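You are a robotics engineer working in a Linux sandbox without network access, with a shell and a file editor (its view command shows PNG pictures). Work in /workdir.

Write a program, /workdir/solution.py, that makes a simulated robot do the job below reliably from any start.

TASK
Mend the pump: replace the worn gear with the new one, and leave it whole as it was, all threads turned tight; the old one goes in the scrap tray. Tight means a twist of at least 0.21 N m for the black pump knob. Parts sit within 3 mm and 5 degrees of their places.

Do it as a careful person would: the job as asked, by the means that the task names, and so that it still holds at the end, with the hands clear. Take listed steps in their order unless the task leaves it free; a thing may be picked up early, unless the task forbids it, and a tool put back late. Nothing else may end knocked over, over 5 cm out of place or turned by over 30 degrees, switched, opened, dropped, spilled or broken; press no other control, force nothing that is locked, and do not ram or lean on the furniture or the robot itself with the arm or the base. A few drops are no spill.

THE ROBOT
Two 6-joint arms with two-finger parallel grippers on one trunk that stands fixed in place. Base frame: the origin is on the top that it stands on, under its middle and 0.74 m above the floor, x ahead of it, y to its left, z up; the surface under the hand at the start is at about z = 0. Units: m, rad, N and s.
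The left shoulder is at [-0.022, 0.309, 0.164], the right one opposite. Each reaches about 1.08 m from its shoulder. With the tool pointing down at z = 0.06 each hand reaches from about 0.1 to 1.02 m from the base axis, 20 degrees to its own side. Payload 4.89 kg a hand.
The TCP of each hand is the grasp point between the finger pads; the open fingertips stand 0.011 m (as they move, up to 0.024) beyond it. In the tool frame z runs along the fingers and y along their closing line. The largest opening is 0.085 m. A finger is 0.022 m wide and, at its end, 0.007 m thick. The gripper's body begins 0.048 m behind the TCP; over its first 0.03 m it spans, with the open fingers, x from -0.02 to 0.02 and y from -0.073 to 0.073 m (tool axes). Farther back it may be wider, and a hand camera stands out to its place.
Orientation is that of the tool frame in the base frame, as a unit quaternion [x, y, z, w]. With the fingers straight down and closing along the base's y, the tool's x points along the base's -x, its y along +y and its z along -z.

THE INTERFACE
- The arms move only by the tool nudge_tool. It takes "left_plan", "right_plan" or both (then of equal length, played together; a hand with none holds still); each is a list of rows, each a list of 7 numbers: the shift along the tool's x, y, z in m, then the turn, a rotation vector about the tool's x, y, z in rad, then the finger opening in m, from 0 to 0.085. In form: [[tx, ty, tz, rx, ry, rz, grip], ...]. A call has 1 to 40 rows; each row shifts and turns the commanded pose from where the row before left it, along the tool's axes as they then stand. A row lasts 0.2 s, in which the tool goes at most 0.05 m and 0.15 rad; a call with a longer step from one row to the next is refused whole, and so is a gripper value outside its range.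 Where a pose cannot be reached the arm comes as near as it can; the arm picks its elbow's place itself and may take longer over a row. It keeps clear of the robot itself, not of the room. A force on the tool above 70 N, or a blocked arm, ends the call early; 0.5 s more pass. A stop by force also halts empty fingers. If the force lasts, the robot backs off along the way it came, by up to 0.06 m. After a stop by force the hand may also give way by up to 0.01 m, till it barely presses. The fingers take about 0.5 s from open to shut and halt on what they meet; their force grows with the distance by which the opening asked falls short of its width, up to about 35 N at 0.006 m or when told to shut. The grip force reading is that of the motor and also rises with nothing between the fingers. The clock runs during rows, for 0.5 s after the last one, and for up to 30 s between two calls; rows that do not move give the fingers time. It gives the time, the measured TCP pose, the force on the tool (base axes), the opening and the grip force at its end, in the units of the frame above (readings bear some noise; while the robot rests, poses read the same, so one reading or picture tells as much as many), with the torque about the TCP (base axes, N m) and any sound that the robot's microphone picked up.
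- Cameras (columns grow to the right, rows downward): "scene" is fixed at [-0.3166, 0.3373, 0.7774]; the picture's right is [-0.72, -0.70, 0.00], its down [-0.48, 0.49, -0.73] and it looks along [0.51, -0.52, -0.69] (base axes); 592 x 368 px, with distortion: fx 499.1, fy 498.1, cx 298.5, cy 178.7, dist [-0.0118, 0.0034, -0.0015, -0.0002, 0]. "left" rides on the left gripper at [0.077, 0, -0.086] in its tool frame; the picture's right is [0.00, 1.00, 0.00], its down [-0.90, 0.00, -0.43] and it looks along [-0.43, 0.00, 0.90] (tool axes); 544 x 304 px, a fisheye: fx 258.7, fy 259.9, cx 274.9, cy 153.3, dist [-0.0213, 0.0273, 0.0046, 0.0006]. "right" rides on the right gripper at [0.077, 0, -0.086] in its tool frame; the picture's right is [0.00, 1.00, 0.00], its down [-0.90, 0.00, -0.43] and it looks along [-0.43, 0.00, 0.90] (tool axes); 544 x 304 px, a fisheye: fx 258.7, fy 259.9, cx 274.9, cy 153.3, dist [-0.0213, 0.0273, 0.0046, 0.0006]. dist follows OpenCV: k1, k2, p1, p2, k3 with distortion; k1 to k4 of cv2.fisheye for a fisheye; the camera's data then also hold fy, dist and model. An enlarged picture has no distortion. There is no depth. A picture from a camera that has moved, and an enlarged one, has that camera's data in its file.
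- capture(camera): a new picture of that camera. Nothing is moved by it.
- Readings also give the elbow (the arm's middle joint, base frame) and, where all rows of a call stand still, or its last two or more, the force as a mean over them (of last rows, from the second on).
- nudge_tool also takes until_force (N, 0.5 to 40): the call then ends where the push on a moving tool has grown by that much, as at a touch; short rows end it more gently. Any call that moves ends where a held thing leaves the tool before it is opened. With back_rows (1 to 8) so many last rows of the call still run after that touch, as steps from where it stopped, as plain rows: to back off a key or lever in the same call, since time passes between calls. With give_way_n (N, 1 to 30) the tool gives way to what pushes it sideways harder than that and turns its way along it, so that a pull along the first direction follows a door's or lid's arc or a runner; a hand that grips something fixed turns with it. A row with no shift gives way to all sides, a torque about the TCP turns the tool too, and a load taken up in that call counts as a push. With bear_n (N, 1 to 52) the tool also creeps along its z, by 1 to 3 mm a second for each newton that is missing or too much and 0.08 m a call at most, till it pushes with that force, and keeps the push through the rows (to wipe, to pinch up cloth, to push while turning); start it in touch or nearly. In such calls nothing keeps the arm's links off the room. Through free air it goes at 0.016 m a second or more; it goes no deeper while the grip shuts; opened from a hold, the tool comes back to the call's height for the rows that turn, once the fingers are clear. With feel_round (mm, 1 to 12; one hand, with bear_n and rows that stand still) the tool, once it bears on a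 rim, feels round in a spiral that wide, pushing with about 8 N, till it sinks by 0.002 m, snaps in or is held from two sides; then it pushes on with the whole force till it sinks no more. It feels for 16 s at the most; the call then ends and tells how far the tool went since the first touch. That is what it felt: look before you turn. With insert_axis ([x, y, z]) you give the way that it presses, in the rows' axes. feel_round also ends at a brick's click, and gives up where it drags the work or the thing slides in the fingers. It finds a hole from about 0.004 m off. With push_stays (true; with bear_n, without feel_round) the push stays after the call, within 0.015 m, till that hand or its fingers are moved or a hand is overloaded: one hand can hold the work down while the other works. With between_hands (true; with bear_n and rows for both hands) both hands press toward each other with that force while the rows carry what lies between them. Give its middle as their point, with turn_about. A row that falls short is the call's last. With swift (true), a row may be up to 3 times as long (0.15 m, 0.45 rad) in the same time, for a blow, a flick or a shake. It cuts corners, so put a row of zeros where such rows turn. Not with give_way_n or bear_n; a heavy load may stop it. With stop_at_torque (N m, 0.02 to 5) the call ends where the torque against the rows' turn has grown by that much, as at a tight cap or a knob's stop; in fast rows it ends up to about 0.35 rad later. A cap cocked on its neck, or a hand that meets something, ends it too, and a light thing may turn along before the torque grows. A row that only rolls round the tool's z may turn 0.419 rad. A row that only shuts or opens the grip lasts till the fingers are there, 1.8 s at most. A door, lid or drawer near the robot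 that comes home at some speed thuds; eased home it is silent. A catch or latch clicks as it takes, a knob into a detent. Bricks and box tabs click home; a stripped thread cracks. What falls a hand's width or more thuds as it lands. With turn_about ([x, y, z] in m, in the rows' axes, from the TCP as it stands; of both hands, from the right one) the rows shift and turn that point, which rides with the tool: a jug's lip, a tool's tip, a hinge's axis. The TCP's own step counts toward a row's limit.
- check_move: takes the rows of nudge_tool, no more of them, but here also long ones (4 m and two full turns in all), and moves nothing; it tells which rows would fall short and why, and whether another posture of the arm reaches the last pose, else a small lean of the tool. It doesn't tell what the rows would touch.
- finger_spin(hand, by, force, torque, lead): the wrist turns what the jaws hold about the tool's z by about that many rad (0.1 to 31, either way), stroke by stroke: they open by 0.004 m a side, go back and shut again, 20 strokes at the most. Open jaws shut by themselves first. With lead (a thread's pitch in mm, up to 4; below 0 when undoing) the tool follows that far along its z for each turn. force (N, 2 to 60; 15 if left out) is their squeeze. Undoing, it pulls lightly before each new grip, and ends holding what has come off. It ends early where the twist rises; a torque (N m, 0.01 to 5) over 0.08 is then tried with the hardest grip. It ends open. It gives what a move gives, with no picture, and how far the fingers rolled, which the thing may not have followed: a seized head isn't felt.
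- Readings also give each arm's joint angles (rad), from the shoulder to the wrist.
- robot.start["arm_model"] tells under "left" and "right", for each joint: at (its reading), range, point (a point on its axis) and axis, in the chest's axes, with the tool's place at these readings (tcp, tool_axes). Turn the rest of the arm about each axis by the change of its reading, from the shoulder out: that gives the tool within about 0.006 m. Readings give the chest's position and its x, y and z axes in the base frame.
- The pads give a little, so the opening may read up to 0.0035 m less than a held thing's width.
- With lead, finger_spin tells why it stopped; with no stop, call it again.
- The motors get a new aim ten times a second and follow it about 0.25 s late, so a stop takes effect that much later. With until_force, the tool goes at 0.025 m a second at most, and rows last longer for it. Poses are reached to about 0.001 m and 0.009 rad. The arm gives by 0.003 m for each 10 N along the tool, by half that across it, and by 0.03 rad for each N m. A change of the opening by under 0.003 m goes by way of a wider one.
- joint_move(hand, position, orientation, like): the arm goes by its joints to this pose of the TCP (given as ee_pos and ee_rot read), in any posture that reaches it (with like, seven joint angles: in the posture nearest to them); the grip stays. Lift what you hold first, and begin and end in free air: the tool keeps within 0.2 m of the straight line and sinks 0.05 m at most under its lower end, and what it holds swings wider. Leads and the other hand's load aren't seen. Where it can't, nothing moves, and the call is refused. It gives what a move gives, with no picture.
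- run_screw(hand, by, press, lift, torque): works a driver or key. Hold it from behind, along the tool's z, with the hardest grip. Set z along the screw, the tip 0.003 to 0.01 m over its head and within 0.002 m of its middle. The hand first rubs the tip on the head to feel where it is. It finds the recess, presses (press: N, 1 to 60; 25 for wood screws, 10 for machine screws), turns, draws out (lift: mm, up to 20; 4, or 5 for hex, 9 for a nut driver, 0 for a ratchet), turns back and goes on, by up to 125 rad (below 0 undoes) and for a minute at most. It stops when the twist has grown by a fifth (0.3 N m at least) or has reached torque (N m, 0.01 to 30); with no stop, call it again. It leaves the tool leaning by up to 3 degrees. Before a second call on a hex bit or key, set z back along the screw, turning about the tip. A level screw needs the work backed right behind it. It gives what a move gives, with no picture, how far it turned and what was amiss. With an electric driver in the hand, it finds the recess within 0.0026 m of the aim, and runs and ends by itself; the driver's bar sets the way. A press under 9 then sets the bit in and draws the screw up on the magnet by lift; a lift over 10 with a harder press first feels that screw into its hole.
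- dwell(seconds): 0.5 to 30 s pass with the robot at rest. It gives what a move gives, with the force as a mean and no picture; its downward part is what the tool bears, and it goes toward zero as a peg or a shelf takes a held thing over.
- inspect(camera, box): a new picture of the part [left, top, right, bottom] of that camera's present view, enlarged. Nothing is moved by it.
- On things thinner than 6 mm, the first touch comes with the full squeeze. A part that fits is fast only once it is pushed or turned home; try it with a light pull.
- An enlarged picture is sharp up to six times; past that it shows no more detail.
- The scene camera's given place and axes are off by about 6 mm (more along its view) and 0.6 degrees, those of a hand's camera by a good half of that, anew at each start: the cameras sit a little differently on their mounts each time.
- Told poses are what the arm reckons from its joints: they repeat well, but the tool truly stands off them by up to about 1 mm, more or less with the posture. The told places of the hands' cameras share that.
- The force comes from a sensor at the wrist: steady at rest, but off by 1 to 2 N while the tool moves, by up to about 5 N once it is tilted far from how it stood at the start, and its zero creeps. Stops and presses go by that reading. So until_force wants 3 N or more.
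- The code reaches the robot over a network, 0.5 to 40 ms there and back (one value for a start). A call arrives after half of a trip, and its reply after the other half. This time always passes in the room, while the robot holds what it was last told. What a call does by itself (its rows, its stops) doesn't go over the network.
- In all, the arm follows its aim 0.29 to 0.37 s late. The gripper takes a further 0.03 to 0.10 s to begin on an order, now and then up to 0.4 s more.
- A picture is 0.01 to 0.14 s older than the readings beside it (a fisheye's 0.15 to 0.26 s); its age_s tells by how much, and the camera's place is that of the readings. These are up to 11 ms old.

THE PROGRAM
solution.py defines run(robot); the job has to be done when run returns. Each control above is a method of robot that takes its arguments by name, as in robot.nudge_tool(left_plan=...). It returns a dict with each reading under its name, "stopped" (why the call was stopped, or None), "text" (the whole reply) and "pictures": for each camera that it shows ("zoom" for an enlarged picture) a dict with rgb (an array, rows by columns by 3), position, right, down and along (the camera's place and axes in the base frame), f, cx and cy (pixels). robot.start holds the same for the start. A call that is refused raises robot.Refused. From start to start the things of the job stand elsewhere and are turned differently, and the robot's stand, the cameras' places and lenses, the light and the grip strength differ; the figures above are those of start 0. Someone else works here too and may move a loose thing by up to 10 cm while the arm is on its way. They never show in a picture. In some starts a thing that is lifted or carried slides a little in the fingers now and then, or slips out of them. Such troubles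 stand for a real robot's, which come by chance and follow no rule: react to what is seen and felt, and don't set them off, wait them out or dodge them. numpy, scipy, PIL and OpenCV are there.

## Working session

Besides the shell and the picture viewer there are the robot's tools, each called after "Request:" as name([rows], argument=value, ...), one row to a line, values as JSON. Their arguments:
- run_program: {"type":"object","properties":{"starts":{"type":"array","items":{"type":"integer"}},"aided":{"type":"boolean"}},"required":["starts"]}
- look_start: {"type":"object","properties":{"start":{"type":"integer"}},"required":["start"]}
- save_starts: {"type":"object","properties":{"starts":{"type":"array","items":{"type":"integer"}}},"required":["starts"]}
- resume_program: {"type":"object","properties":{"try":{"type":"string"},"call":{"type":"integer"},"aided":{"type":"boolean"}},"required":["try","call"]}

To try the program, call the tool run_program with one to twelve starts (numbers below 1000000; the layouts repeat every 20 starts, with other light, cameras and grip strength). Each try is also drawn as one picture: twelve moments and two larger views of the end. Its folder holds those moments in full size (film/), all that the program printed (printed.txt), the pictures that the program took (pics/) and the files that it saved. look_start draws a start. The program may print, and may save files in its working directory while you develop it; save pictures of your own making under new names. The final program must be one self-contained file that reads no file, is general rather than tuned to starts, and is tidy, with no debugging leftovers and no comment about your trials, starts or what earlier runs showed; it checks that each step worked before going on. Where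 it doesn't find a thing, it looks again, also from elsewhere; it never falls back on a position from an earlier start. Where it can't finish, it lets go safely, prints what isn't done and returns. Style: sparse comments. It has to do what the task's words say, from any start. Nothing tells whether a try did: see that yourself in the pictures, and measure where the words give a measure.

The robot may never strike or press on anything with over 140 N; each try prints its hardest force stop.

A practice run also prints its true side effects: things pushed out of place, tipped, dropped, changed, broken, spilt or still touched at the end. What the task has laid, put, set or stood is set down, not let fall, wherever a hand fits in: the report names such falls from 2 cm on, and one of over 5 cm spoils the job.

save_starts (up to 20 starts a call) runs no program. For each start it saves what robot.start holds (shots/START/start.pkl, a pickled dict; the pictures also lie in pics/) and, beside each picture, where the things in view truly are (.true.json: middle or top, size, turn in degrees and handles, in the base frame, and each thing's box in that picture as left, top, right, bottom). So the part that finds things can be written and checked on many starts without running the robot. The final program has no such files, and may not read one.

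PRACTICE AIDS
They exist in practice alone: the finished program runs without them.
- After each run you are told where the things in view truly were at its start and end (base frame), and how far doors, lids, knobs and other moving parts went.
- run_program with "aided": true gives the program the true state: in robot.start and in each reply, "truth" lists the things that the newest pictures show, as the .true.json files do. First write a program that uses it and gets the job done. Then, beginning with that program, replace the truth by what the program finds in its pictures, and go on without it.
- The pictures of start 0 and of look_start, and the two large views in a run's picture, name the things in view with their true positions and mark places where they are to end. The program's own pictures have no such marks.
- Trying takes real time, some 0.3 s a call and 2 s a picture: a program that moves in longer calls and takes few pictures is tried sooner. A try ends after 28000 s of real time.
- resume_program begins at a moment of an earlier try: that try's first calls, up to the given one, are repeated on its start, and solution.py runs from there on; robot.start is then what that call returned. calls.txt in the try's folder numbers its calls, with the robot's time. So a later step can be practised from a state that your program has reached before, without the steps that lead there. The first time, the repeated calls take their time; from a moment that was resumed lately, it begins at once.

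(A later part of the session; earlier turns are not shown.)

Request:
run_program(starts=[1,0,3,5,7,12,13,14,15,16], aided=true)

```text
start 1: the program ran to its end; ended at 100 s after 128 calls; force stops 0; side effects: none; picture: runs/009_start1/film.png
truly, at the start (base frame, m): new gear middle [0.224, -0.227, 0.018], turned -68.0 degrees; white pump cover middle [0.23, -0.02, 0.058], turned -90.0 degrees; black pump knob middle [0.23, 0.031, 0.082], turned -90.0 degrees; black pump knob middle [0.23, -0.071, 0.082], turned -90.0 degrees; scrap tray top [0.23, 0.25, 0.004], turned -87.0 degrees; leaflet middle [0.455, -0.152, 0.133], turned -101.0 degrees; grease carton middle [0.56, 0.41, 0.02], turned -82.0 degrees
truly, at the end (base frame, m): new gear middle [0.224, -0.227, 0.018], turned -68.0 degrees; white pump cover middle [0.23, -0.02, 0.058], turned -90.0 degrees; black pump knob middle [0.23, 0.031, 0.082], turned -90.0 degrees; black pump knob middle [0.23, -0.071, 0.081], turned -131.0 degrees; scrap tray top [0.23, 0.25, 0.004], turned -87.0 degrees
wall 1798020239.2216413 [ 0.23 -0.02  0.  ] [ 0.224 -0.227  0.   ] [0.23  0.25  0.004]
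right views [1, 1, 1, 1]
  knob -1 True  knob 1 True  cover [True, True]
   gear  0.0/0.0:1 0.0/1.6:1 0.0/-1.6:1 0.3/0.0:1 0.5/0.0:1 0.5/0.7:1 0.5/-0.7:1 0.7/0.0:1
   tray  0.0/0.0:1 0.0/1.6:1 0.0/-1.6:0 0.3/0.0:1 0.5/0.0:1 0.5/0.7:0 0.5/-0.7:1 0.7/0.0:1
 0.034:-0.08 0.082:0.01 0.116:-0.04 0.158:-0.03 0.200:-0.03 0.235:0.00 0.279:-0.03 0.315:-0.04 0.362:-0.03 0.401:-0.02
[([0.23, 0.031, 0.082], -90.0, 0), ([0.23, -0.071, 0.082], -67.0, 0)]
 0.601:-0.03 0.804:-0.01 0.999:0.00 1.198:-0.01
[([0.23, 0.031, 0.082], -90.0, 0), ([0.23, -0.071, 0.082], -21.0, 0)]
 1.002:0.01 0.803:-0.01 0.599:0.01 0.403:0.01
[([0.23, 0.031, 0.082], -90.0, 0), ([0.23, -0.071, 0.082], -67.0, 0)]
 0.364:0.02 0.325:0.02 0.281:0.02 0.243:0.03 0.206:0.01 0.158:0.00 0.124:0.04 0.086:0.05 0.040:0.05 0.008:0.04 -0.036:0.06 -0.076:0.14
[([0.23, 0.031, 0.082], -90.0, 0), ([0.23, -0.071, 0.082], -94.0, 0)]
 -0.152:0.19 -0.235:0.21 -0.313:0.19 -0.387:0.37 -0.468:0.25 -0.555:0.26 -0.628:0.23 -0.709:0.38 -0.781:0.50 -0.860:0.50 -0.940:0.62 -1.015:0.74
[([0.23, 0.031, 0.082], -90.0, 0), ([0.23, -0.071, 0.081], -131.0, 0)]
 t72 p [229.6 -70.9  99.3] aim [ 0.3 -0.6 -0.4] yaw -58.2 gap 0.0307 f [ 2.4  2.9 -0.1] tw 0.74  
left views [1, 1, 1, 1]
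  knob -1 True  knob 1 True  cover [True, True]
   gear  0.0/0.0:1 0.0/1.6:0 0.0/-1.6:1 0.3/0.0:1 0.5/0.0:1 0.5/0.7:1 0.5/-0.7:0 0.7/0.0:1
   tray  0.0/0.0:1 0.0/1.6:1 0.0/-1.6:1 0.3/0.0:1 0.5/0.0:1 0.5/0.7:1 0.5/-0.7:1 0.7/0.0:1
wall 1798020510.9214501

start 0: the program ran to its end; ended at 54 s after 76 calls; force stops 0; side effects: none; picture: runs/009_start0/film.png
truly, at the start (base frame, m): new gear middle [0.193, -0.345, 0.018], turned 46.0 degrees; white pump cover middle [0.23, -0.12, 0.058], turned -90.0 degrees; black pump knob middle [0.23, -0.069, 0.082], turned -90.0 degrees; black pump knob middle [0.23, -0.171, 0.082], turned -90.0 degrees; scrap tray top [0.23, 0.15, 0.004], turned -87.0 degrees; leaflet middle [0.416, -0.117, 0.133], turned -90.0 degrees; scrap tray middle [0.23, 0.15, 0.014], turned -87.0 degrees
truly, at the end (base frame, m): new gear middle [0.193, -0.345, 0.018], turned 46.0 degrees; white pump cover middle [0.23, -0.12, 0.058], turned -90.0 degrees; black pump knob middle [0.23, -0.069, 0.082], turned -90.0 degrees; black pump knob middle [0.23, -0.171, 0.082], turned -90.0 degrees; scrap tray top [0.23, 0.15, 0.004], turned -87.0 degrees
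wall 1798020108.887959 [ 0.23 -0.12  0.  ] [ 0.193 -0.345  0.   ] [0.23  0.15  0.004]
right views [1, 1, 1, 1]
  knob -1 True  knob 1 True  cover [True, True]
   gear  0.0/0.0:0 0.0/1.6:0 0.0/-1.6:0 0.3/0.0:0 0.5/0.0:1 0.5/0.7:1 0.5/-0.7:0 0.7/0.0:1
   tray  0.0/0.0:1 0.0/1.6:1 0.0/-1.6:1 0.3/0.0:1 0.5/0.0:1 0.5/0.7:1 0.5/-0.7:1 0.7/0.0:1
left views [1, 1, 1, 1]
  knob -1 True  knob 1 True  cover [True, True]
   gear  0.0/0.0:0 0.0/1.6:0 0.0/-1.6:0 0.3/0.0:0 0.5/0.0:0 0.5/0.7:1 0.5/-0.7:0 0.7/0.0:0
   tray  0.0/0.0:1 0.0/1.6:1 0.0/-1.6:1 0.3/0.0:1 0.5/0.0:1 0.5/0.7:1 0.5/-0.7:1 0.7/0.0:1
wall 1798020239.9955347

start 3: the program ran to its end; ended at 53 s after 76 calls; force stops 0; side effects: none; picture: runs/009_start3/film.png
truly, at the start (base frame, m): new gear middle [0.109, -0.188, 0.018], turned 152.0 degrees; white pump cover middle [0.23, -0.07, 0.058], turned -90.0 degrees; black pump knob middle [0.23, -0.019, 0.082], turned -90.0 degrees; black pump knob middle [0.23, -0.121, 0.082], turned -90.0 degrees; scrap tray top [0.23, 0.2, 0.004], turned -87.0 degrees; leaflet middle [0.481, -0.047, 0.133], turned -72.0 degrees; scrap tray middle [0.23, 0.2, 0.014], turned -87.0 degrees; grease carton middle [0.56, 0.36, 0.02], turned -82.0 degrees
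truly, at the end (base frame, m): new gear middle [0.109, -0.188, 0.018], turned 152.0 degrees; white pump cover middle [0.23, -0.07, 0.058], turned -90.0 degrees; black pump knob middle [0.23, -0.019, 0.082], turned -90.0 degrees; black pump knob middle [0.23, -0.121, 0.082], turned -90.0 degrees; scrap tray top [0.23, 0.2, 0.004], turned -87.0 degrees
wall 1798020371.6889863 [ 0.23 -0.07  0.  ] [ 0.109 -0.188  0.   ] [0.23  0.2   0.004]
right views [1, 1, 1, 1]
  knob -1 True  knob 1 True  cover [True, True]
   gear  0.0/0.0:1 0.0/1.6:1 0.0/-1.6:1 0.3/0.0:1 0.5/0.0:1 0.5/0.7:1 0.5/-0.7:1 0.7/0.0:1
   tray  0.0/0.0:1 0.0/1.6:1 0.0/-1.6:1 0.3/0.0:1 0.5/0.0:1 0.5/0.7:1 0.5/-0.7:1 0.7/0.0:1
left views [1, 1, 1, 1]
  knob -1 True  knob 1 True  cover [True, True]
   gear  0.0/0.0:0 0.0/1.6:0 0.0/-1.6:0 0.3/0.0:0 0.5/0.0:0 0.5/0.7:0 0.5/-0.7:0 0.7/0.0:0
   tray  0.0/0.0:1 0.0/1.6:1 0.0/-1.6:1 0.3/0.0:1 0.5/0.0:1 0.5/0.7:1 0.5/-0.7:1 0.7/0.0:1
wall 1798020486.2968564

start 5: the program ran to its end; ended at 54 s after 76 calls; force stops 0; side effects: none; picture: runs/009_start5/film.png
truly, at the start (base frame, m): new gear middle [0.222, -0.271, 0.018], turned -138.0 degrees; white pump cover middle [0.18, -0.02, 0.058], turned -90.0 degrees; black pump knob middle [0.18, 0.031, 0.082], turned -90.0 degrees; black pump knob middle [0.18, -0.071, 0.082], turned -90.0 degrees; scrap tray top [0.18, 0.25, 0.004], turned -87.0 degrees; leaflet middle [0.421, 0.088, 0.133], turned -83.0 degrees; grease carton middle [0.51, 0.41, 0.02], turned -82.0 degrees
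truly, at the end (base frame, m): new gear middle [0.222, -0.271, 0.018], turned -138.0 degrees; white pump cover middle [0.18, -0.02, 0.058], turned -90.0 degrees; black pump knob middle [0.18, 0.031, 0.082], turned -90.0 degrees; black pump knob middle [0.18, -0.071, 0.082], turned -90.0 degrees; scrap tray top [0.18, 0.25, 0.004], turned -87.0 degrees
wall 1798020107.7292418 [ 0.18 -0.02  0.  ] [ 0.222 -0.271  0.   ] [0.18  0.25  0.004]
right views [1, 1, 1, 1]
  knob -1 True  knob 1 True  cover [True, True]
   gear  0.0/0.0:0 0.0/1.6:0 0.0/-1.6:0 0.3/0.0:1 0.5/0.0:1 0.5/0.7:1 0.5/-0.7:1 0.7/0.0:1
   tray  0.0/0.0:0 0.0/1.6:0 0.0/-1.6:0 0.3/0.0:0 0.5/0.0:0 0.5/0.7:0 0.5/-0.7:0 0.7/0.0:0
left views [1, 1, 1, 1]
  knob -1 True  knob 1 True  cover [True, True]
   gear  0.0/0.0:0 0.0/1.6:0 0.0/-1.6:1 0.3/0.0:0 0.5/0.0:1 0.5/0.7:1 0.5/-0.7:0 0.7/0.0:0
   tray  0.0/0.0:0 0.0/1.6:0 0.0/-1.6:0 0.3/0.0:1 0.5/0.0:1 0.5/0.7:1 0.5/-0.7:1 0.7/0.0:1
wall 1798020239.5037167

start 7: the program ran to its end; ended at 52 s after 76 calls; force stops 0; side effects: none; picture: runs/009_start7/film.png
truly, at the start (base frame, m): new gear middle [0.362, 0.041, 0.018], turned -108.0 degrees; white pump cover middle [0.28, 0.03, 0.058], turned -90.0 degrees; black pump knob middle [0.28, 0.081, 0.082], turned -90.0 degrees; black pump knob middle [0.28, -0.021, 0.082], turned -90.0 degrees; scrap tray top [0.283, 0.167, 0.004], turned 1.0 degrees; leaflet middle [0.55, 0.067, 0.133], turned -78.0 degrees; grease carton middle [0.61, 0.46, 0.02], turned -82.0 degrees
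truly, at the end (base frame, m): new gear middle [0.362, 0.041, 0.018], turned -108.0 degrees; white pump cover middle [0.28, 0.03, 0.058], turned -90.0 degrees; black pump knob middle [0.28, 0.081, 0.082], turned -90.0 degrees; black pump knob middle [0.28, -0.021, 0.082], turned -90.0 degrees; scrap tray top [0.283, 0.167, 0.004], turned 1.0 degrees
wall 1798020240.0998158 [0.28 0.03 0.  ] [0.362 0.041 0.   ] [0.283 0.167 0.004]
right views [1, 1, 1, 1]
  knob -1 True  knob 1 True  cover [True, True]
   gear  0.0/0.0:1 0.0/1.6:1 0.0/-1.6:1 0.3/0.0:1 0.5/0.0:1 0.5/0.7:1 0.5/-0.7:1 0.7/0.0:1
   tray  0.0/0.0:1 0.0/1.6:1 0.0/-1.6:1 0.3/0.0:1 0.5/0.0:1 0.5/0.7:1 0.5/-0.7:1 0.7/0.0:1
left views [1, 1, 1, 1]
  knob -1 True  knob 1 True  cover [True, True]
   gear  0.0/0.0:1 0.0/1.6:1 0.0/-1.6:1 0.3/0.0:1 0.5/0.0:1 0.5/0.7:1 0.5/-0.7:1 0.7/0.0:1
   tray  0.0/0.0:1 0.0/1.6:1 0.0/-1.6:1 0.3/0.0:1 0.5/0.0:1 0.5/0.7:1 0.5/-0.7:1 0.7/0.0:1
wall 1798020354.2368147

start 12: the program ran to its end; ended at 54 s after 76 calls; force stops 0; side effects: none; picture: runs/009_start12/film.png
truly, at the start (base frame, m): new gear middle [0.169, -0.278, 0.018], turned -114.0 degrees; white pump cover middle [0.28, -0.12, 0.058], turned -90.0 degrees; black pump knob middle [0.28, -0.069, 0.082], turned -90.0 degrees; black pump knob middle [0.28, -0.171, 0.082], turned -90.0 degrees; scrap tray top [0.28, 0.15, 0.004], turned -87.0 degrees; leaflet middle [0.505, -0.048, 0.133], turned -104.0 degrees
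truly, at the end (base frame, m): new gear middle [0.169, -0.278, 0.018], turned -114.0 degrees; white pump cover middle [0.28, -0.12, 0.058], turned -90.0 degrees; black pump knob middle [0.28, -0.069, 0.082], turned -90.0 degrees; black pump knob middle [0.28, -0.171, 0.082], turned -90.0 degrees; scrap tray top [0.28, 0.15, 0.004], turned -87.0 degrees
wall 1798020256.4895124 [ 0.28 -0.12  0.  ] [ 0.169 -0.278  0.   ] [0.28  0.15  0.004]
right views [1, 1, 1, 1]
  knob -1 True  knob 1 True  cover [True, True]
   gear  0.0/0.0:0 0.0/1.6:0 0.0/-1.6:0 0.3/0.0:1 0.5/0.0:1 0.5/0.7:1 0.5/-0.7:1 0.7/0.0:1
   tray  0.0/0.0:1 0.0/1.6:1 0.0/-1.6:1 0.3/0.0:1 0.5/0.0:1 0.5/0.7:1 0.5/-0.7:1 0.7/0.0:1
left views [1, 1, 1, 1]
  knob -1 True  knob 1 True  cover [True, True]
   gear  0.0/0.0:0 0.0/1.6:0 0.0/-1.6:0 0.3/0.0:0 0.5/0.0:0 0.5/0.7:0 0.5/-0.7:0 0.7/0.0:0
   tray  0.0/0.0:1 0.0/1.6:1 0.0/-1.6:1 0.3/0.0:1 0.5/0.0:1 0.5/0.7:1 0.5/-0.7:1 0.7/0.0:1
wall 1798020374.9828112

start 13: the program ran to its end; ended at 54 s after 76 calls; force stops 0; side effects: none; picture: runs/009_start13/film.png
truly, at the start (base frame, m): new gear middle [0.186, 0.133, 0.018], turned 172.0 degrees; white pump cover middle [0.28, 0.08, 0.058], turned -90.0 degrees; black pump knob middle [0.28, 0.131, 0.082], turned -90.0 degrees; black pump knob middle [0.28, 0.029, 0.082], turned -90.0 degrees; scrap tray top [0.28, 0.35, 0.004], turned -87.0 degrees; grease carton middle [0.61, 0.51, 0.02], turned -82.0 degrees; leaflet middle [0.564, 0.191, 0.133], turned -83.0 degrees
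truly, at the end (base frame, m): new gear middle [0.186, 0.133, 0.018], turned 172.0 degrees; white pump cover middle [0.28, 0.08, 0.058], turned -90.0 degrees; black pump knob middle [0.28, 0.131, 0.082], turned -90.0 degrees; black pump knob middle [0.28, 0.029, 0.082], turned -90.0 degrees; scrap tray top [0.28, 0.35, 0.004], turned -87.0 degrees
wall 1798020130.0718894 [0.28 0.08 0.  ] [0.186 0.133 0.   ] [0.28  0.35  0.004]
right views [1, 1, 1, 1]
  knob -1 True  knob 1 True  cover [True, True]
   gear  0.0/0.0:1 0.0/1.6:1 0.0/-1.6:1 0.3/0.0:1 0.5/0.0:1 0.5/0.7:0 0.5/-0.7:1 0.7/0.0:1
   tray  0.0/0.0:1 0.0/1.6:1 0.0/-1.6:1 0.3/0.0:1 0.5/0.0:0 0.5/0.7:0 0.5/-0.7:0 0.7/0.0:0
left views [1, 1, 1, 1]
  knob -1 True  knob 1 True  cover [True, True]
   gear  0.0/0.0:1 0.0/1.6:1 0.0/-1.6:1 0.3/0.0:1 0.5/0.0:1 0.5/0.7:1 0.5/-0.7:1 0.7/0.0:1
   tray  0.0/0.0:0 0.0/1.6:0 0.0/-1.6:0 0.3/0.0:1 0.5/0.0:1 0.5/0.7:1 0.5/-0.7:1 0.7/0.0:1
wall 1798020262.9399965

start 14: the program ran to its end; ended at 54 s after 76 calls; force stops 0; side effects: none; picture: runs/009_start14/film.png
truly, at the start (base frame, m): new gear middle [0.19, -0.051, 0.018], turned 46.0 degrees; white pump cover middle [0.18, 0.08, 0.058], turned -90.0 degrees; black pump knob middle [0.18, 0.131, 0.082], turned -90.0 degrees; black pump knob middle [0.18, 0.029, 0.082], turned -90.0 degrees; scrap tray top [0.18, 0.35, 0.004], turned -87.0 degrees; grease carton middle [0.51, 0.51, 0.02], turned -82.0 degrees
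truly, at the end (base frame, m): new gear middle [0.19, -0.051, 0.018], turned 46.0 degrees; white pump cover middle [0.18, 0.08, 0.058], turned -90.0 degrees; black pump knob middle [0.18, 0.131, 0.082], turned -90.0 degrees; black pump knob middle [0.18, 0.029, 0.082], turned -90.0 degrees; scrap tray top [0.18, 0.35, 0.004], turned -87.0 degrees
wall 1798020373.0220103 [0.18 0.08 0.  ] [ 0.19  -0.051  0.   ] [0.18  0.35  0.004]
right views [1, 1, 1, 1]
  knob -1 True  knob 1 True  cover [True, True]
   gear  0.0/0.0:1 0.0/1.6:1 0.0/-1.6:1 0.3/0.0:1 0.5/0.0:1 0.5/0.7:1 0.5/-0.7:1 0.7/0.0:1
   tray  0.0/0.0:0 0.0/1.6:0 0.0/-1.6:0 0.3/0.0:0 0.5/0.0:0 0.5/0.7:0 0.5/-0.7:0 0.7/0.0:0
left views [1, 1, 1, 1]
  knob -1 True  knob 1 True  cover [True, True]
   gear  0.0/0.0:1 0.0/1.6:1 0.0/-1.6:1 0.3/0.0:1 0.5/0.0:1 0.5/0.7:1 0.5/-0.7:1 0.7/0.0:1
   tray  0.0/0.0:0 0.0/1.6:0 0.0/-1.6:0 0.3/0.0:0 0.5/0.0:1 0.5/0.7:0 0.5/-0.7:1 0.7/0.0:1
wall 1798020493.2459579

start 15: the program ran to its end; ended at 57 s after 76 calls; force stops 0; side effects: none; picture: runs/009_start15/film.png
truly, at the start (base frame, m): new gear middle [0.186, -0.201, 0.018], turned -5.0 degrees; white pump cover middle [0.18, 0.03, 0.058], turned -90.0 degrees; black pump knob middle [0.18, 0.081, 0.082], turned -90.0 degrees; black pump knob middle [0.18, -0.021, 0.082], turned -90.0 degrees; scrap tray top [0.18, 0.3, 0.004], turned -87.0 degrees; grease carton middle [0.51, 0.46, 0.02], turned -82.0 degrees; leaflet middle [0.369, 0.094, 0.133], turned -95.0 degrees
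truly, at the end (base frame, m): new gear middle [0.186, -0.201, 0.018], turned -5.0 degrees; white pump cover middle [0.18, 0.03, 0.058], turned -90.0 degrees; black pump knob middle [0.18, 0.081, 0.082], turned -90.0 degrees; black pump knob middle [0.18, -0.021, 0.082], turned -90.0 degrees; scrap tray top [0.18, 0.3, 0.004], turned -87.0 degrees
wall 1798020265.024449 [0.18 0.03 0.  ] [ 0.186 -0.201  0.   ] [0.18  0.3   0.004]
right views [1, 1, 1, 1]
  knob -1 True  knob 1 True  cover [True, True]
   gear  0.0/0.0:1 0.0/1.6:1 0.0/-1.6:1 0.3/0.0:1 0.5/0.0:1 0.5/0.7:1 0.5/-0.7:1 0.7/0.0:1
   tray  0.0/0.0:0 0.0/1.6:0 0.0/-1.6:0 0.3/0.0:0 0.5/0.0:0 0.5/0.7:0 0.5/-0.7:0 0.7/0.0:0
left views [1, 1, 1, 1]
  knob -1 True  knob 1 True  cover [True, True]
   gear  0.0/0.0:0 0.0/1.6:0 0.0/-1.6:1 0.3/0.0:0 0.5/0.0:0 0.5/0.7:1 0.5/-0.7:0 0.7/0.0:0
   tray  0.0/0.0:0 0.0/1.6:0 0.0/-1.6:0 0.3/0.0:1 0.5/0.0:1 0.5/0.7:1 0.5/-0.7:1 0.7/0.0:1
wall 1798020388.3411448

start 16: the program ran to its end; ended at 54 s after 76 calls; force stops 0; side effects: none; picture: runs/009_start16/film.png
truly, at the start (base frame, m): new gear middle [0.105, -0.262, 0.018], turned -103.0 degrees; white pump cover middle [0.13, -0.07, 0.058], turned -90.0 degrees; black pump knob middle [0.13, -0.019, 0.082], turned -90.0 degrees; black pump knob middle [0.13, -0.121, 0.082], turned -90.0 degrees; scrap tray top [0.13, 0.2, 0.004], turned -87.0 degrees; leaflet middle [0.427, -0.139, 0.133], turned -80.0 degrees
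truly, at the end (base frame, m): new gear middle [0.105, -0.262, 0.018], turned -103.0 degrees; white pump cover middle [0.13, -0.07, 0.058], turned -90.0 degrees; black pump knob middle [0.13, -0.019, 0.082], turned -90.0 degrees; black pump knob middle [0.13, -0.121, 0.082], turned -90.0 degrees; scrap tray top [0.13, 0.2, 0.004], turned -87.0 degrees
wall 1798020126.933609 [ 0.13 -0.07  0.  ] [ 0.105 -0.262  0.   ] [0.13  0.2   0.004]
right views [1, 1, 1, 1]
  knob -1 True  knob 1 True  cover [True, True]
   gear  0.0/0.0:0 0.0/1.6:0 0.0/-1.6:0 0.3/0.0:1 0.5/0.0:1 0.5/0.7:1 0.5/-0.7:0 0.7/0.0:1
   tray  0.0/0.0:0 0.0/1.6:0 0.0/-1.6:0 0.3/0.0:0 0.5/0.0:0 0.5/0.7:0 0.5/-0.7:0 0.7/0.0:0
left views [1, 1, 1, 1]
  knob -1 False  knob 1 True  cover [True, True]
   gear  0.0/0.0:0 0.0/1.6:0 0.0/-1.6:0 0.3/0.0:0 0.5/0.0:0 0.5/0.7:0 0.5/-0.7:0 0.7/0.0:0
   tray  0.0/0.0:1 0.0/1.6:1 0.0/-1.6:1 0.3/0.0:1 0.5/0.0:1 0.5/0.7:1 0.5/-0.7:1 0.7/0.0:1
wall 1798020270.0171664
```

```bash
cd /workdir; grep -h wall runs/009_*/printed.txt | cut -c12-17 | tr '\n' ' '
```

```text
0108.8 0239.9 0239.2 0510.9 0256.4 0374.9 0130.0 0262.9 0373.0 0493.2 0265.0 0388.3 0126.9 0270.0 0371.6 0486.2 0107.7 0239.5 0240.0 0354.2 
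```

```bash
cd /workdir && ls && cat src/a_head.py src/b_vision.py
```

```text
dbg.py
dev0.py
dev1.py
e1.py
e2.py
e3.py
e4.py
e5.py
lib0.py
mont.py
pics
runs
shots
solution.py
src
start0
t1.py
t2.py
t3.py
t_list.py
"""Mend the gear pump: open it, scrap the worn gear, fit the new one, close and tighten it."""
import cv2
import numpy as np
from scipy.ndimage import gaussian_filter1d, map_coordinates
from scipy.optimize import least_squares
from scipy.spatial.transform import Rotation as Rot

PI = np.pi
UP = np.array([0.0, 0.0, 1.0])

# The pump: distances from its middle and heights over the table.
STUD_OUT, GEAR_OUT = 0.051, 0.016
CHAMBER_Z, HOUSING_Z, COVER_Z, STUD_Z = 0.030, 0.046, 0.070, 0.082
TRAY_FLOOR, TRAY_RIM = 0.004, 0.028


class Failed(Exception):
    pass


def frame(p, yaw=0.0):
    T = np.eye(4)
    T[:3, :3] = Rot.from_rotvec([0, 0, yaw]).as_matrix()
    T[:3, 3] = p
    return T


def moved(T, step):
    """T shifted and turned along its own axes."""
    D = np.eye(4)
    D[:3, :3] = Rot.from_rotvec(step[3:6]).as_matrix()
    D[:3, 3] = step[:3]
    return T @ D


def shifted(T, d):
    return frame(d) @ T


def apply(T, X):
    return X @ T[:3, :3].T + T[:3, 3]


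inv = np.linalg.inv


def pos(T):
    return T[:3, 3].copy()


def yaw_of(T):
    return np.arctan2(T[1, 0] - T[0, 1], T[0, 0] + T[1, 1])


def tilt_of(T):
    return np.arccos(np.clip(T[2, 2], -1, 1))


def wrap(a, period=2 * PI):
    return (a + period / 2) % period - period / 2


def heading(a):
    return np.array([np.cos(a), np.sin(a), 0.0])


def apart(a, b):
    return np.hypot(a[0] - b[0], a[1] - b[1])


class View:
    """A picture with its camera; mount is the correction of the told camera pose."""

    def __init__(self, pic, mount=np.zeros(6)):
        self.rgb = np.asarray(pic["rgb"])[..., :3]
        self.told = frame(pic["position"])
        self.told[:3, :3] = Rot.from_matrix(np.c_[pic["right"], pic["down"], pic["along"]]).as_matrix()
        self.f = np.array([pic["f"], pic.get("fy", pic["f"])])
        self.c = np.array([pic["cx"], pic["cy"]])
        self.dist = pic["dist"] if pic.get("model") == "fisheye" else None
        self.mount(mount)

    def mount(self, mount):
        self.pose = moved(self.told, mount)
        self.eye = pos(self.pose)

    def project(self, X):
        v = (X - self.eye) @ self.pose[:3, :3]
        if self.dist is None:
            return v[..., :2] / np.maximum(v[..., 2:], 1e-3) * self.f + self.c
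        r = np.hypot(v[..., 0], v[..., 1]) + 1e-9
        a = np.minimum(np.arctan2(r, v[..., 2]), 1.4)
        a = a * (1 + sum(k * a ** (2 * i + 2) for i, k in enumerate(self.dist)))
        return v[..., :2] * (a / r)[..., None] * self.f + self.c

    def inside(self, uv, margin=2):
        h, w = self.rgb.shape[:2]
        ok = (uv > margin).all(-1) & (uv < np.array([w, h]) - 1 - margin).all(-1)
        if self.dist is not None:
            ok &= np.linalg.norm((uv - self.c) / self.f, axis=-1) < 1.02
        return ok

    def plan(self, image, centre, half, res):
        """The image laid onto the level plane through centre: columns along x, rows along y."""
        g = np.arange(-round(half / res), round(half / res) + 1) * res
        X = np.stack(np.broadcast_arrays(centre[0] + g[None, :], centre[1] + g[:, None], centre[2]), -1)
        uv = self.project(X).astype(np.float32)
        flat = cv2.remap(image, uv[..., 0], uv[..., 1], cv2.INTER_LINEAR, borderMode=cv2.BORDER_REPLICATE)
        return flat, self.inside(uv)


def darkness(rgb):
    return -0.25 * np.log(rgb.astype(np.float32).mean(-1) + 8)


def blueness(rgb):
    c = rgb.astype(np.float32)
    return (c[..., 2] - 0.5 * c[..., 0] - 0.5 * c[..., 1]) / (c.sum(-1) + 30)


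def brownness(rgb):
    c = rgb.astype(np.float32)
    return (c[..., 0] - c[..., 2]) / (c.sum(-1) + 30)


def redness(rgb):
    c = rgb.astype(np.float32)
    return (c[..., 0] - 0.5 * c[..., 1] - 0.5 * c[..., 2]) / (c.sum(-1) + 30)


def whiteness(rgb):
    c = np.log(rgb.astype(np.float32) + 8)
    return 0.7 * c[..., 0] - 0.75 * c[..., 1] + 0.3 * c[..., 2]


class Prism:
    RES, HALF = 0.0001, 700

    def __init__(self, corners, low, high, spacing=0.0008):
        self.corners, self.low, self.high = corners, low, high
        ring = np.vstack([corners, corners[:1]])
        run = np.r_[0, np.cumsum(np.linalg.norm(np.diff(ring, axis=0), axis=1))]
        s = np.arange(0, run[-1], spacing)

        def at(t):
            return np.stack([np.interp(t % run[-1], run, ring[:, i]) for i in (0, 1)], -1)

        t = at(s + 0.0003) - at(s - 0.0003)
        self.points = at(s)
        self.normals = np.c_[t[:, 1], -t[:, 0], 0 * s] / np.linalg.norm(t, axis=1)[:, None]
        self.mask = self.raster(0.0, self.RES, self.HALF) > 0.5

    def raster(self, yaw, res, half):
        c, s = np.cos(yaw), np.sin(yaw)
        fine = 1 if res < 0.0002 else 4
        n = 2 * half + 1
        px = (self.corners @ np.array([[c, s], [-s, c]]) / res + half + 0.5) * fine - 0.5
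        image = np.zeros((n * fine, n * fine), np.uint8)
        cv2.fillPoly(image, [np.round(px * 16).astype(np.int32)], 255, shift=4)
        return cv2.resize(image, (n, n), interpolation=cv2.INTER_AREA).astype(np.float32) / 255

    def hides(self, eye, X):
        """Whether the lines of sight through X meet the prism, all in the part's frame."""
        d = X - eye
        z = np.linspace(self.low, self.high, 24)[:, None]
        xy = eye[:2] + d[:, :2] * ((z - eye[2]) / d[:, 2])[..., None]
        i = np.clip(np.round(xy / self.RES).astype(int) + self.HALF, 0, 2 * self.HALF)
        return self.mask[i[..., 1], i[..., 0]].any(0)


def star(count, profile):
    """Outline with count lobes, from (along, across) points of half a lobe in mm."""
    half = np.array([complex(*p) for p in profile]) / 1000
    lobe = np.r_[half[:0:-1].conj(), half]
    z = np.concatenate([lobe * np.exp(2j * PI * k / count) for k in range(count)])
    return np.c_[z.real, z.imag]


def disc(r):
    return r * np.array([heading(a)[:2] for a in np.arange(48) * PI / 24])


def oblong(a, b, r):
    return np.array([[sx * (a - r), sy * (b - r)] + r * heading((k + t) * PI / 2)[:2]
                     for k, (sx, sy) in enumerate([(1, 1), (-1, 1), (-1, -1), (1, -1)])
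                     for t in np.linspace(0, 1, 7)])


class Shape:
    """A part as upright prisms; its frame lies in the middle of its foot, x along a lobe or its length."""

    def __init__(self, name, prisms, look, fold, radius, height, width, grip_z, grip_turn):
        self.name, self.prisms, self.look = name, prisms, look
        self.period, self.radius, self.height = 2 * PI / fold, radius, height
        self.width, self.grip_z, self.grip_turn = width, grip_z, grip_turn
        self.top = prisms[0].high

    def silhouette(self, eye):
        """Points and normals of the outline that stands against the background."""
        body = self.prisms[0]
        points, normals = [], []
        for z in (body.high, body.low):
            X = np.c_[body.points, np.full(len(body.points), z)]
            d = X - eye
            side = (d * body.normals).sum(1) / d[:, 2] * (body.high - body.low)
            keep = side < 0.0003 if z == body.high else side > 0.0025
            for prism in self.prisms:
                for out in (0.0005, 0.001):
                    keep &= ~prism.hides(eye, X + out * body.normals)
            points.append(X[keep])
            normals.append(body.normals[keep])
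        return np.vstack(points), np.vstack(normals)


GEAR_BODY = [Prism(star(10, [(19.45, 0), (19.35, 0.8), (16.1, 2.25), (11.7, 2.15), (11.4, 3.6)]), 0.0003, 0.0147),
             Prism(disc(0.0063), 0.015, 0.036)]
KNOB_BODY = [Prism(star(6, [(16.0, 0), (15.4, 2.5), (13.0, 4.4), (11.4, 6.5)]), 0.0075, 0.0225),
             Prism(disc(0.009), 0.0, 0.0075)]
COVER_BODY = [Prism(oblong(0.066, 0.028, 0.005), 0.0, 0.024, 0.0015)]
KNOB = Shape("knob", KNOB_BODY, darkness, 6, 0.016, 0.023, 0.029, 0.029, 0.0)
NEW_GEAR = Shape("new gear", GEAR_BODY, blueness, 10, 0.0195, 0.036, 0.0125, 0.042, None)
WORN_GEAR = Shape("worn gear", GEAR_BODY, brownness, 10, 0.0195, 0.036, 0.0125, 0.042, None)
COVER = Shape("cover", COVER_BODY, whiteness, 2, 0.072, 0.024, 0.056, 0.024, 0.0)


def match(view, shape, near, reach):
    """Best (score, pose) of the upright part within reach of near, by its top face."""
    res = shape.radius / 36
    half = 44
    top = near + shape.top * UP
    image = cv2.GaussianBlur(shape.look(view.rgb), (0, 0), 1.0)
    flat, _ = view.plan(image, top, reach + half * res, res)
    best = (-1.0, None)
    count = 60 if shape is COVER else 12
    for yaw in np.arange(count) * shape.period / count:
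        body = shape.prisms[0].raster(yaw, res, half)
        band = cv2.dilate(body, cv2.getStructuringElement(cv2.MORPH_ELLIPSE, (13, 13)))
        scores = cv2.matchTemplate(flat, body, cv2.TM_CCOEFF_NORMED, mask=(band > 0).astype(np.float32))
        _, score, _, at = cv2.minMaxLoc(np.nan_to_num(scores, posinf=0, neginf=0))
        if score > best[0]:
            offset = (np.array(at) - (scores.shape[0] - 1) / 2) * res
            best = (score, frame(near + [*offset, 0], yaw))
    return best


class Edges:
    """The picture's edges within reach of the part's expected silhouette."""

    def __init__(self, view, image, shape, pose, reach, visible=None):
        X, N = shape.silhouette(apply(inv(pose), view.eye))
        keep = view.inside(view.project(apply(pose, X)), 6)
        if visible:
            keep &= visible(apply(pose, X))
        self.view, self.X, N = view, X[keep], N[keep]
        uv = view.project(apply(pose, self.X))
        t = view.project(apply(pose, self.X + 1e-4 * np.cross(UP, N))) - uv
        n = np.c_[t[:, 1], -t[:, 0]] / np.linalg.norm(t, axis=1)[:, None]
        self.n = n * np.sign((n * (view.project(apply(pose, self.X + 1e-4 * N)) - uv)).sum(1))[:, None]
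        self.metre = np.linalg.norm(pos(pose) - view.eye) / view.f[0]
        span = max(3.0, reach / self.metre)
        s = np.arange(-span - 3, span + 3.01, 0.5)
        line = uv[:, None] + self.n[:, None] * s[:, None]
        profile = map_coordinates(image, [line[..., 1], line[..., 0]], order=1, mode="nearest")
        drop = -gaussian_filter1d(profile, 2.4, axis=1, order=1, mode="nearest") * 7
        i = 1 + np.argmax((drop * np.exp(-0.7 * (s / span) ** 2))[:, 1:-1], 1)
        rows = np.arange(len(i))
        for _ in range(2):
            i = np.clip(i + np.sign(drop[rows, i + 1] - drop[rows, i - 1]).astype(int)
                        * (np.maximum(drop[rows, i + 1], drop[rows, i - 1]) > drop[rows, i]), 1, len(s) - 2)
        a, b, c = (drop[rows, i + k] for k in (-1, 0, 1))
        found = s[i] + 0.25 * np.clip((c - a) / np.maximum(2 * b - a - c, 1e-9), -2, 2)
        self.uv = uv + self.n * found[:, None]
        self.weight = np.clip((b - 0.015) / 0.06, 0, 1)

    def misses(self, pose):
        return ((self.view.project(apply(pose, self.X)) - self.uv) * self.n).sum(1) * self.metre

    def cost(self, pose):
        e = self.misses(pose) / 0.00015
        return 0.5 * self.weight * np.sign(e) * np.sqrt(np.log1p(e * e))

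    def support(self, pose):
        good = (np.abs(self.misses(pose)) < max(0.0003, self.metre)) & (self.weight > 0.25)
        return good.sum() / max(len(good), 20)


FLAT = np.array([0.01, 0.01, 1e-6, 1e-6, 1e-6, 0.3])


def refine(view, shape, pose, freedom=FLAT, reaches=(0.0015, 0.0007, 0.0004), visible=None, axes=None):
    """Fit the silhouette; freedom is the expected error along and about the axes."""
    image = shape.look(view.rgb)
    axes = pose if axes is None else axes
    local = inv(axes) @ pose
    x = np.zeros(6)
    for reach in reaches:
        edges = Edges(view, image, shape, moved(axes, x * freedom) @ local, reach, visible)
        x = least_squares(lambda x: np.r_[edges.cost(moved(axes, x * freedom) @ local), x], x, max_nfev=25).x
    pose = moved(axes, x * freedom) @ local
    return edges.support(pose), pose


def calibrate(views, shape, poses):
    """Camera mount and level poses of like parts, from views that were taken round them."""
    scale = np.r_[[0.004] * 3, [0.007] * 3, np.tile([0.01, 0.01, 0.3], len(poses))]

    def unpack(x):
        x = x * scale
        for view in views:
            view.mount(x[:6])
        return x[:6], [moved(T, [a, b, 0, 0, 0, c]) for T, (a, b, c) in zip(poses, x[6:].reshape(-1, 3))]

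    def cost(x):
        now = unpack(x)[1]
        return np.concatenate([x] + [edges.cost(now[k]) for k, edges in sights])

    def plain_cost(x):
        now = unpack(x)[1]
        return np.concatenate([x] + [0.3 * edges.weight * edges.misses(now[k]) / 0.0005 for k, edges in sights])

    images = [shape.look(view.rgb) for view in views]
    x = np.zeros(len(scale))
    for reach in (0.009, 0.003):
        now, sights = unpack(x)[1], []
        for view, image in zip(views, images):
            for k, pose in enumerate(now):
                found = match(view, shape, pos(pose), reach)[1]
                found = frame(pos(found), yaw_of(pose) + wrap(yaw_of(found) - yaw_of(pose), shape.period))
                support, found = refine(view, shape, found, FLAT + [0, 0, 0.004, 0, 0, 0])
                if support > 0.5:
                    sights.append((k, Edges(view, image, shape, found, 0.0004)))
        x = least_squares(plain_cost, x, loss="soft_l1").x
    for reach in (0.0008, 0.0004):
        now = unpack(x)[1]
        sights = [(k, Edges(view, image, shape, pose, reach))
                  for view, image in zip(views, images) for k, pose in enumerate(now)]
        x = least_squares(cost, x, max_nfev=30).x
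    mount, now = unpack(x)
    return mount, now, [edges.support(now[k]) for k, edges in sights]
```

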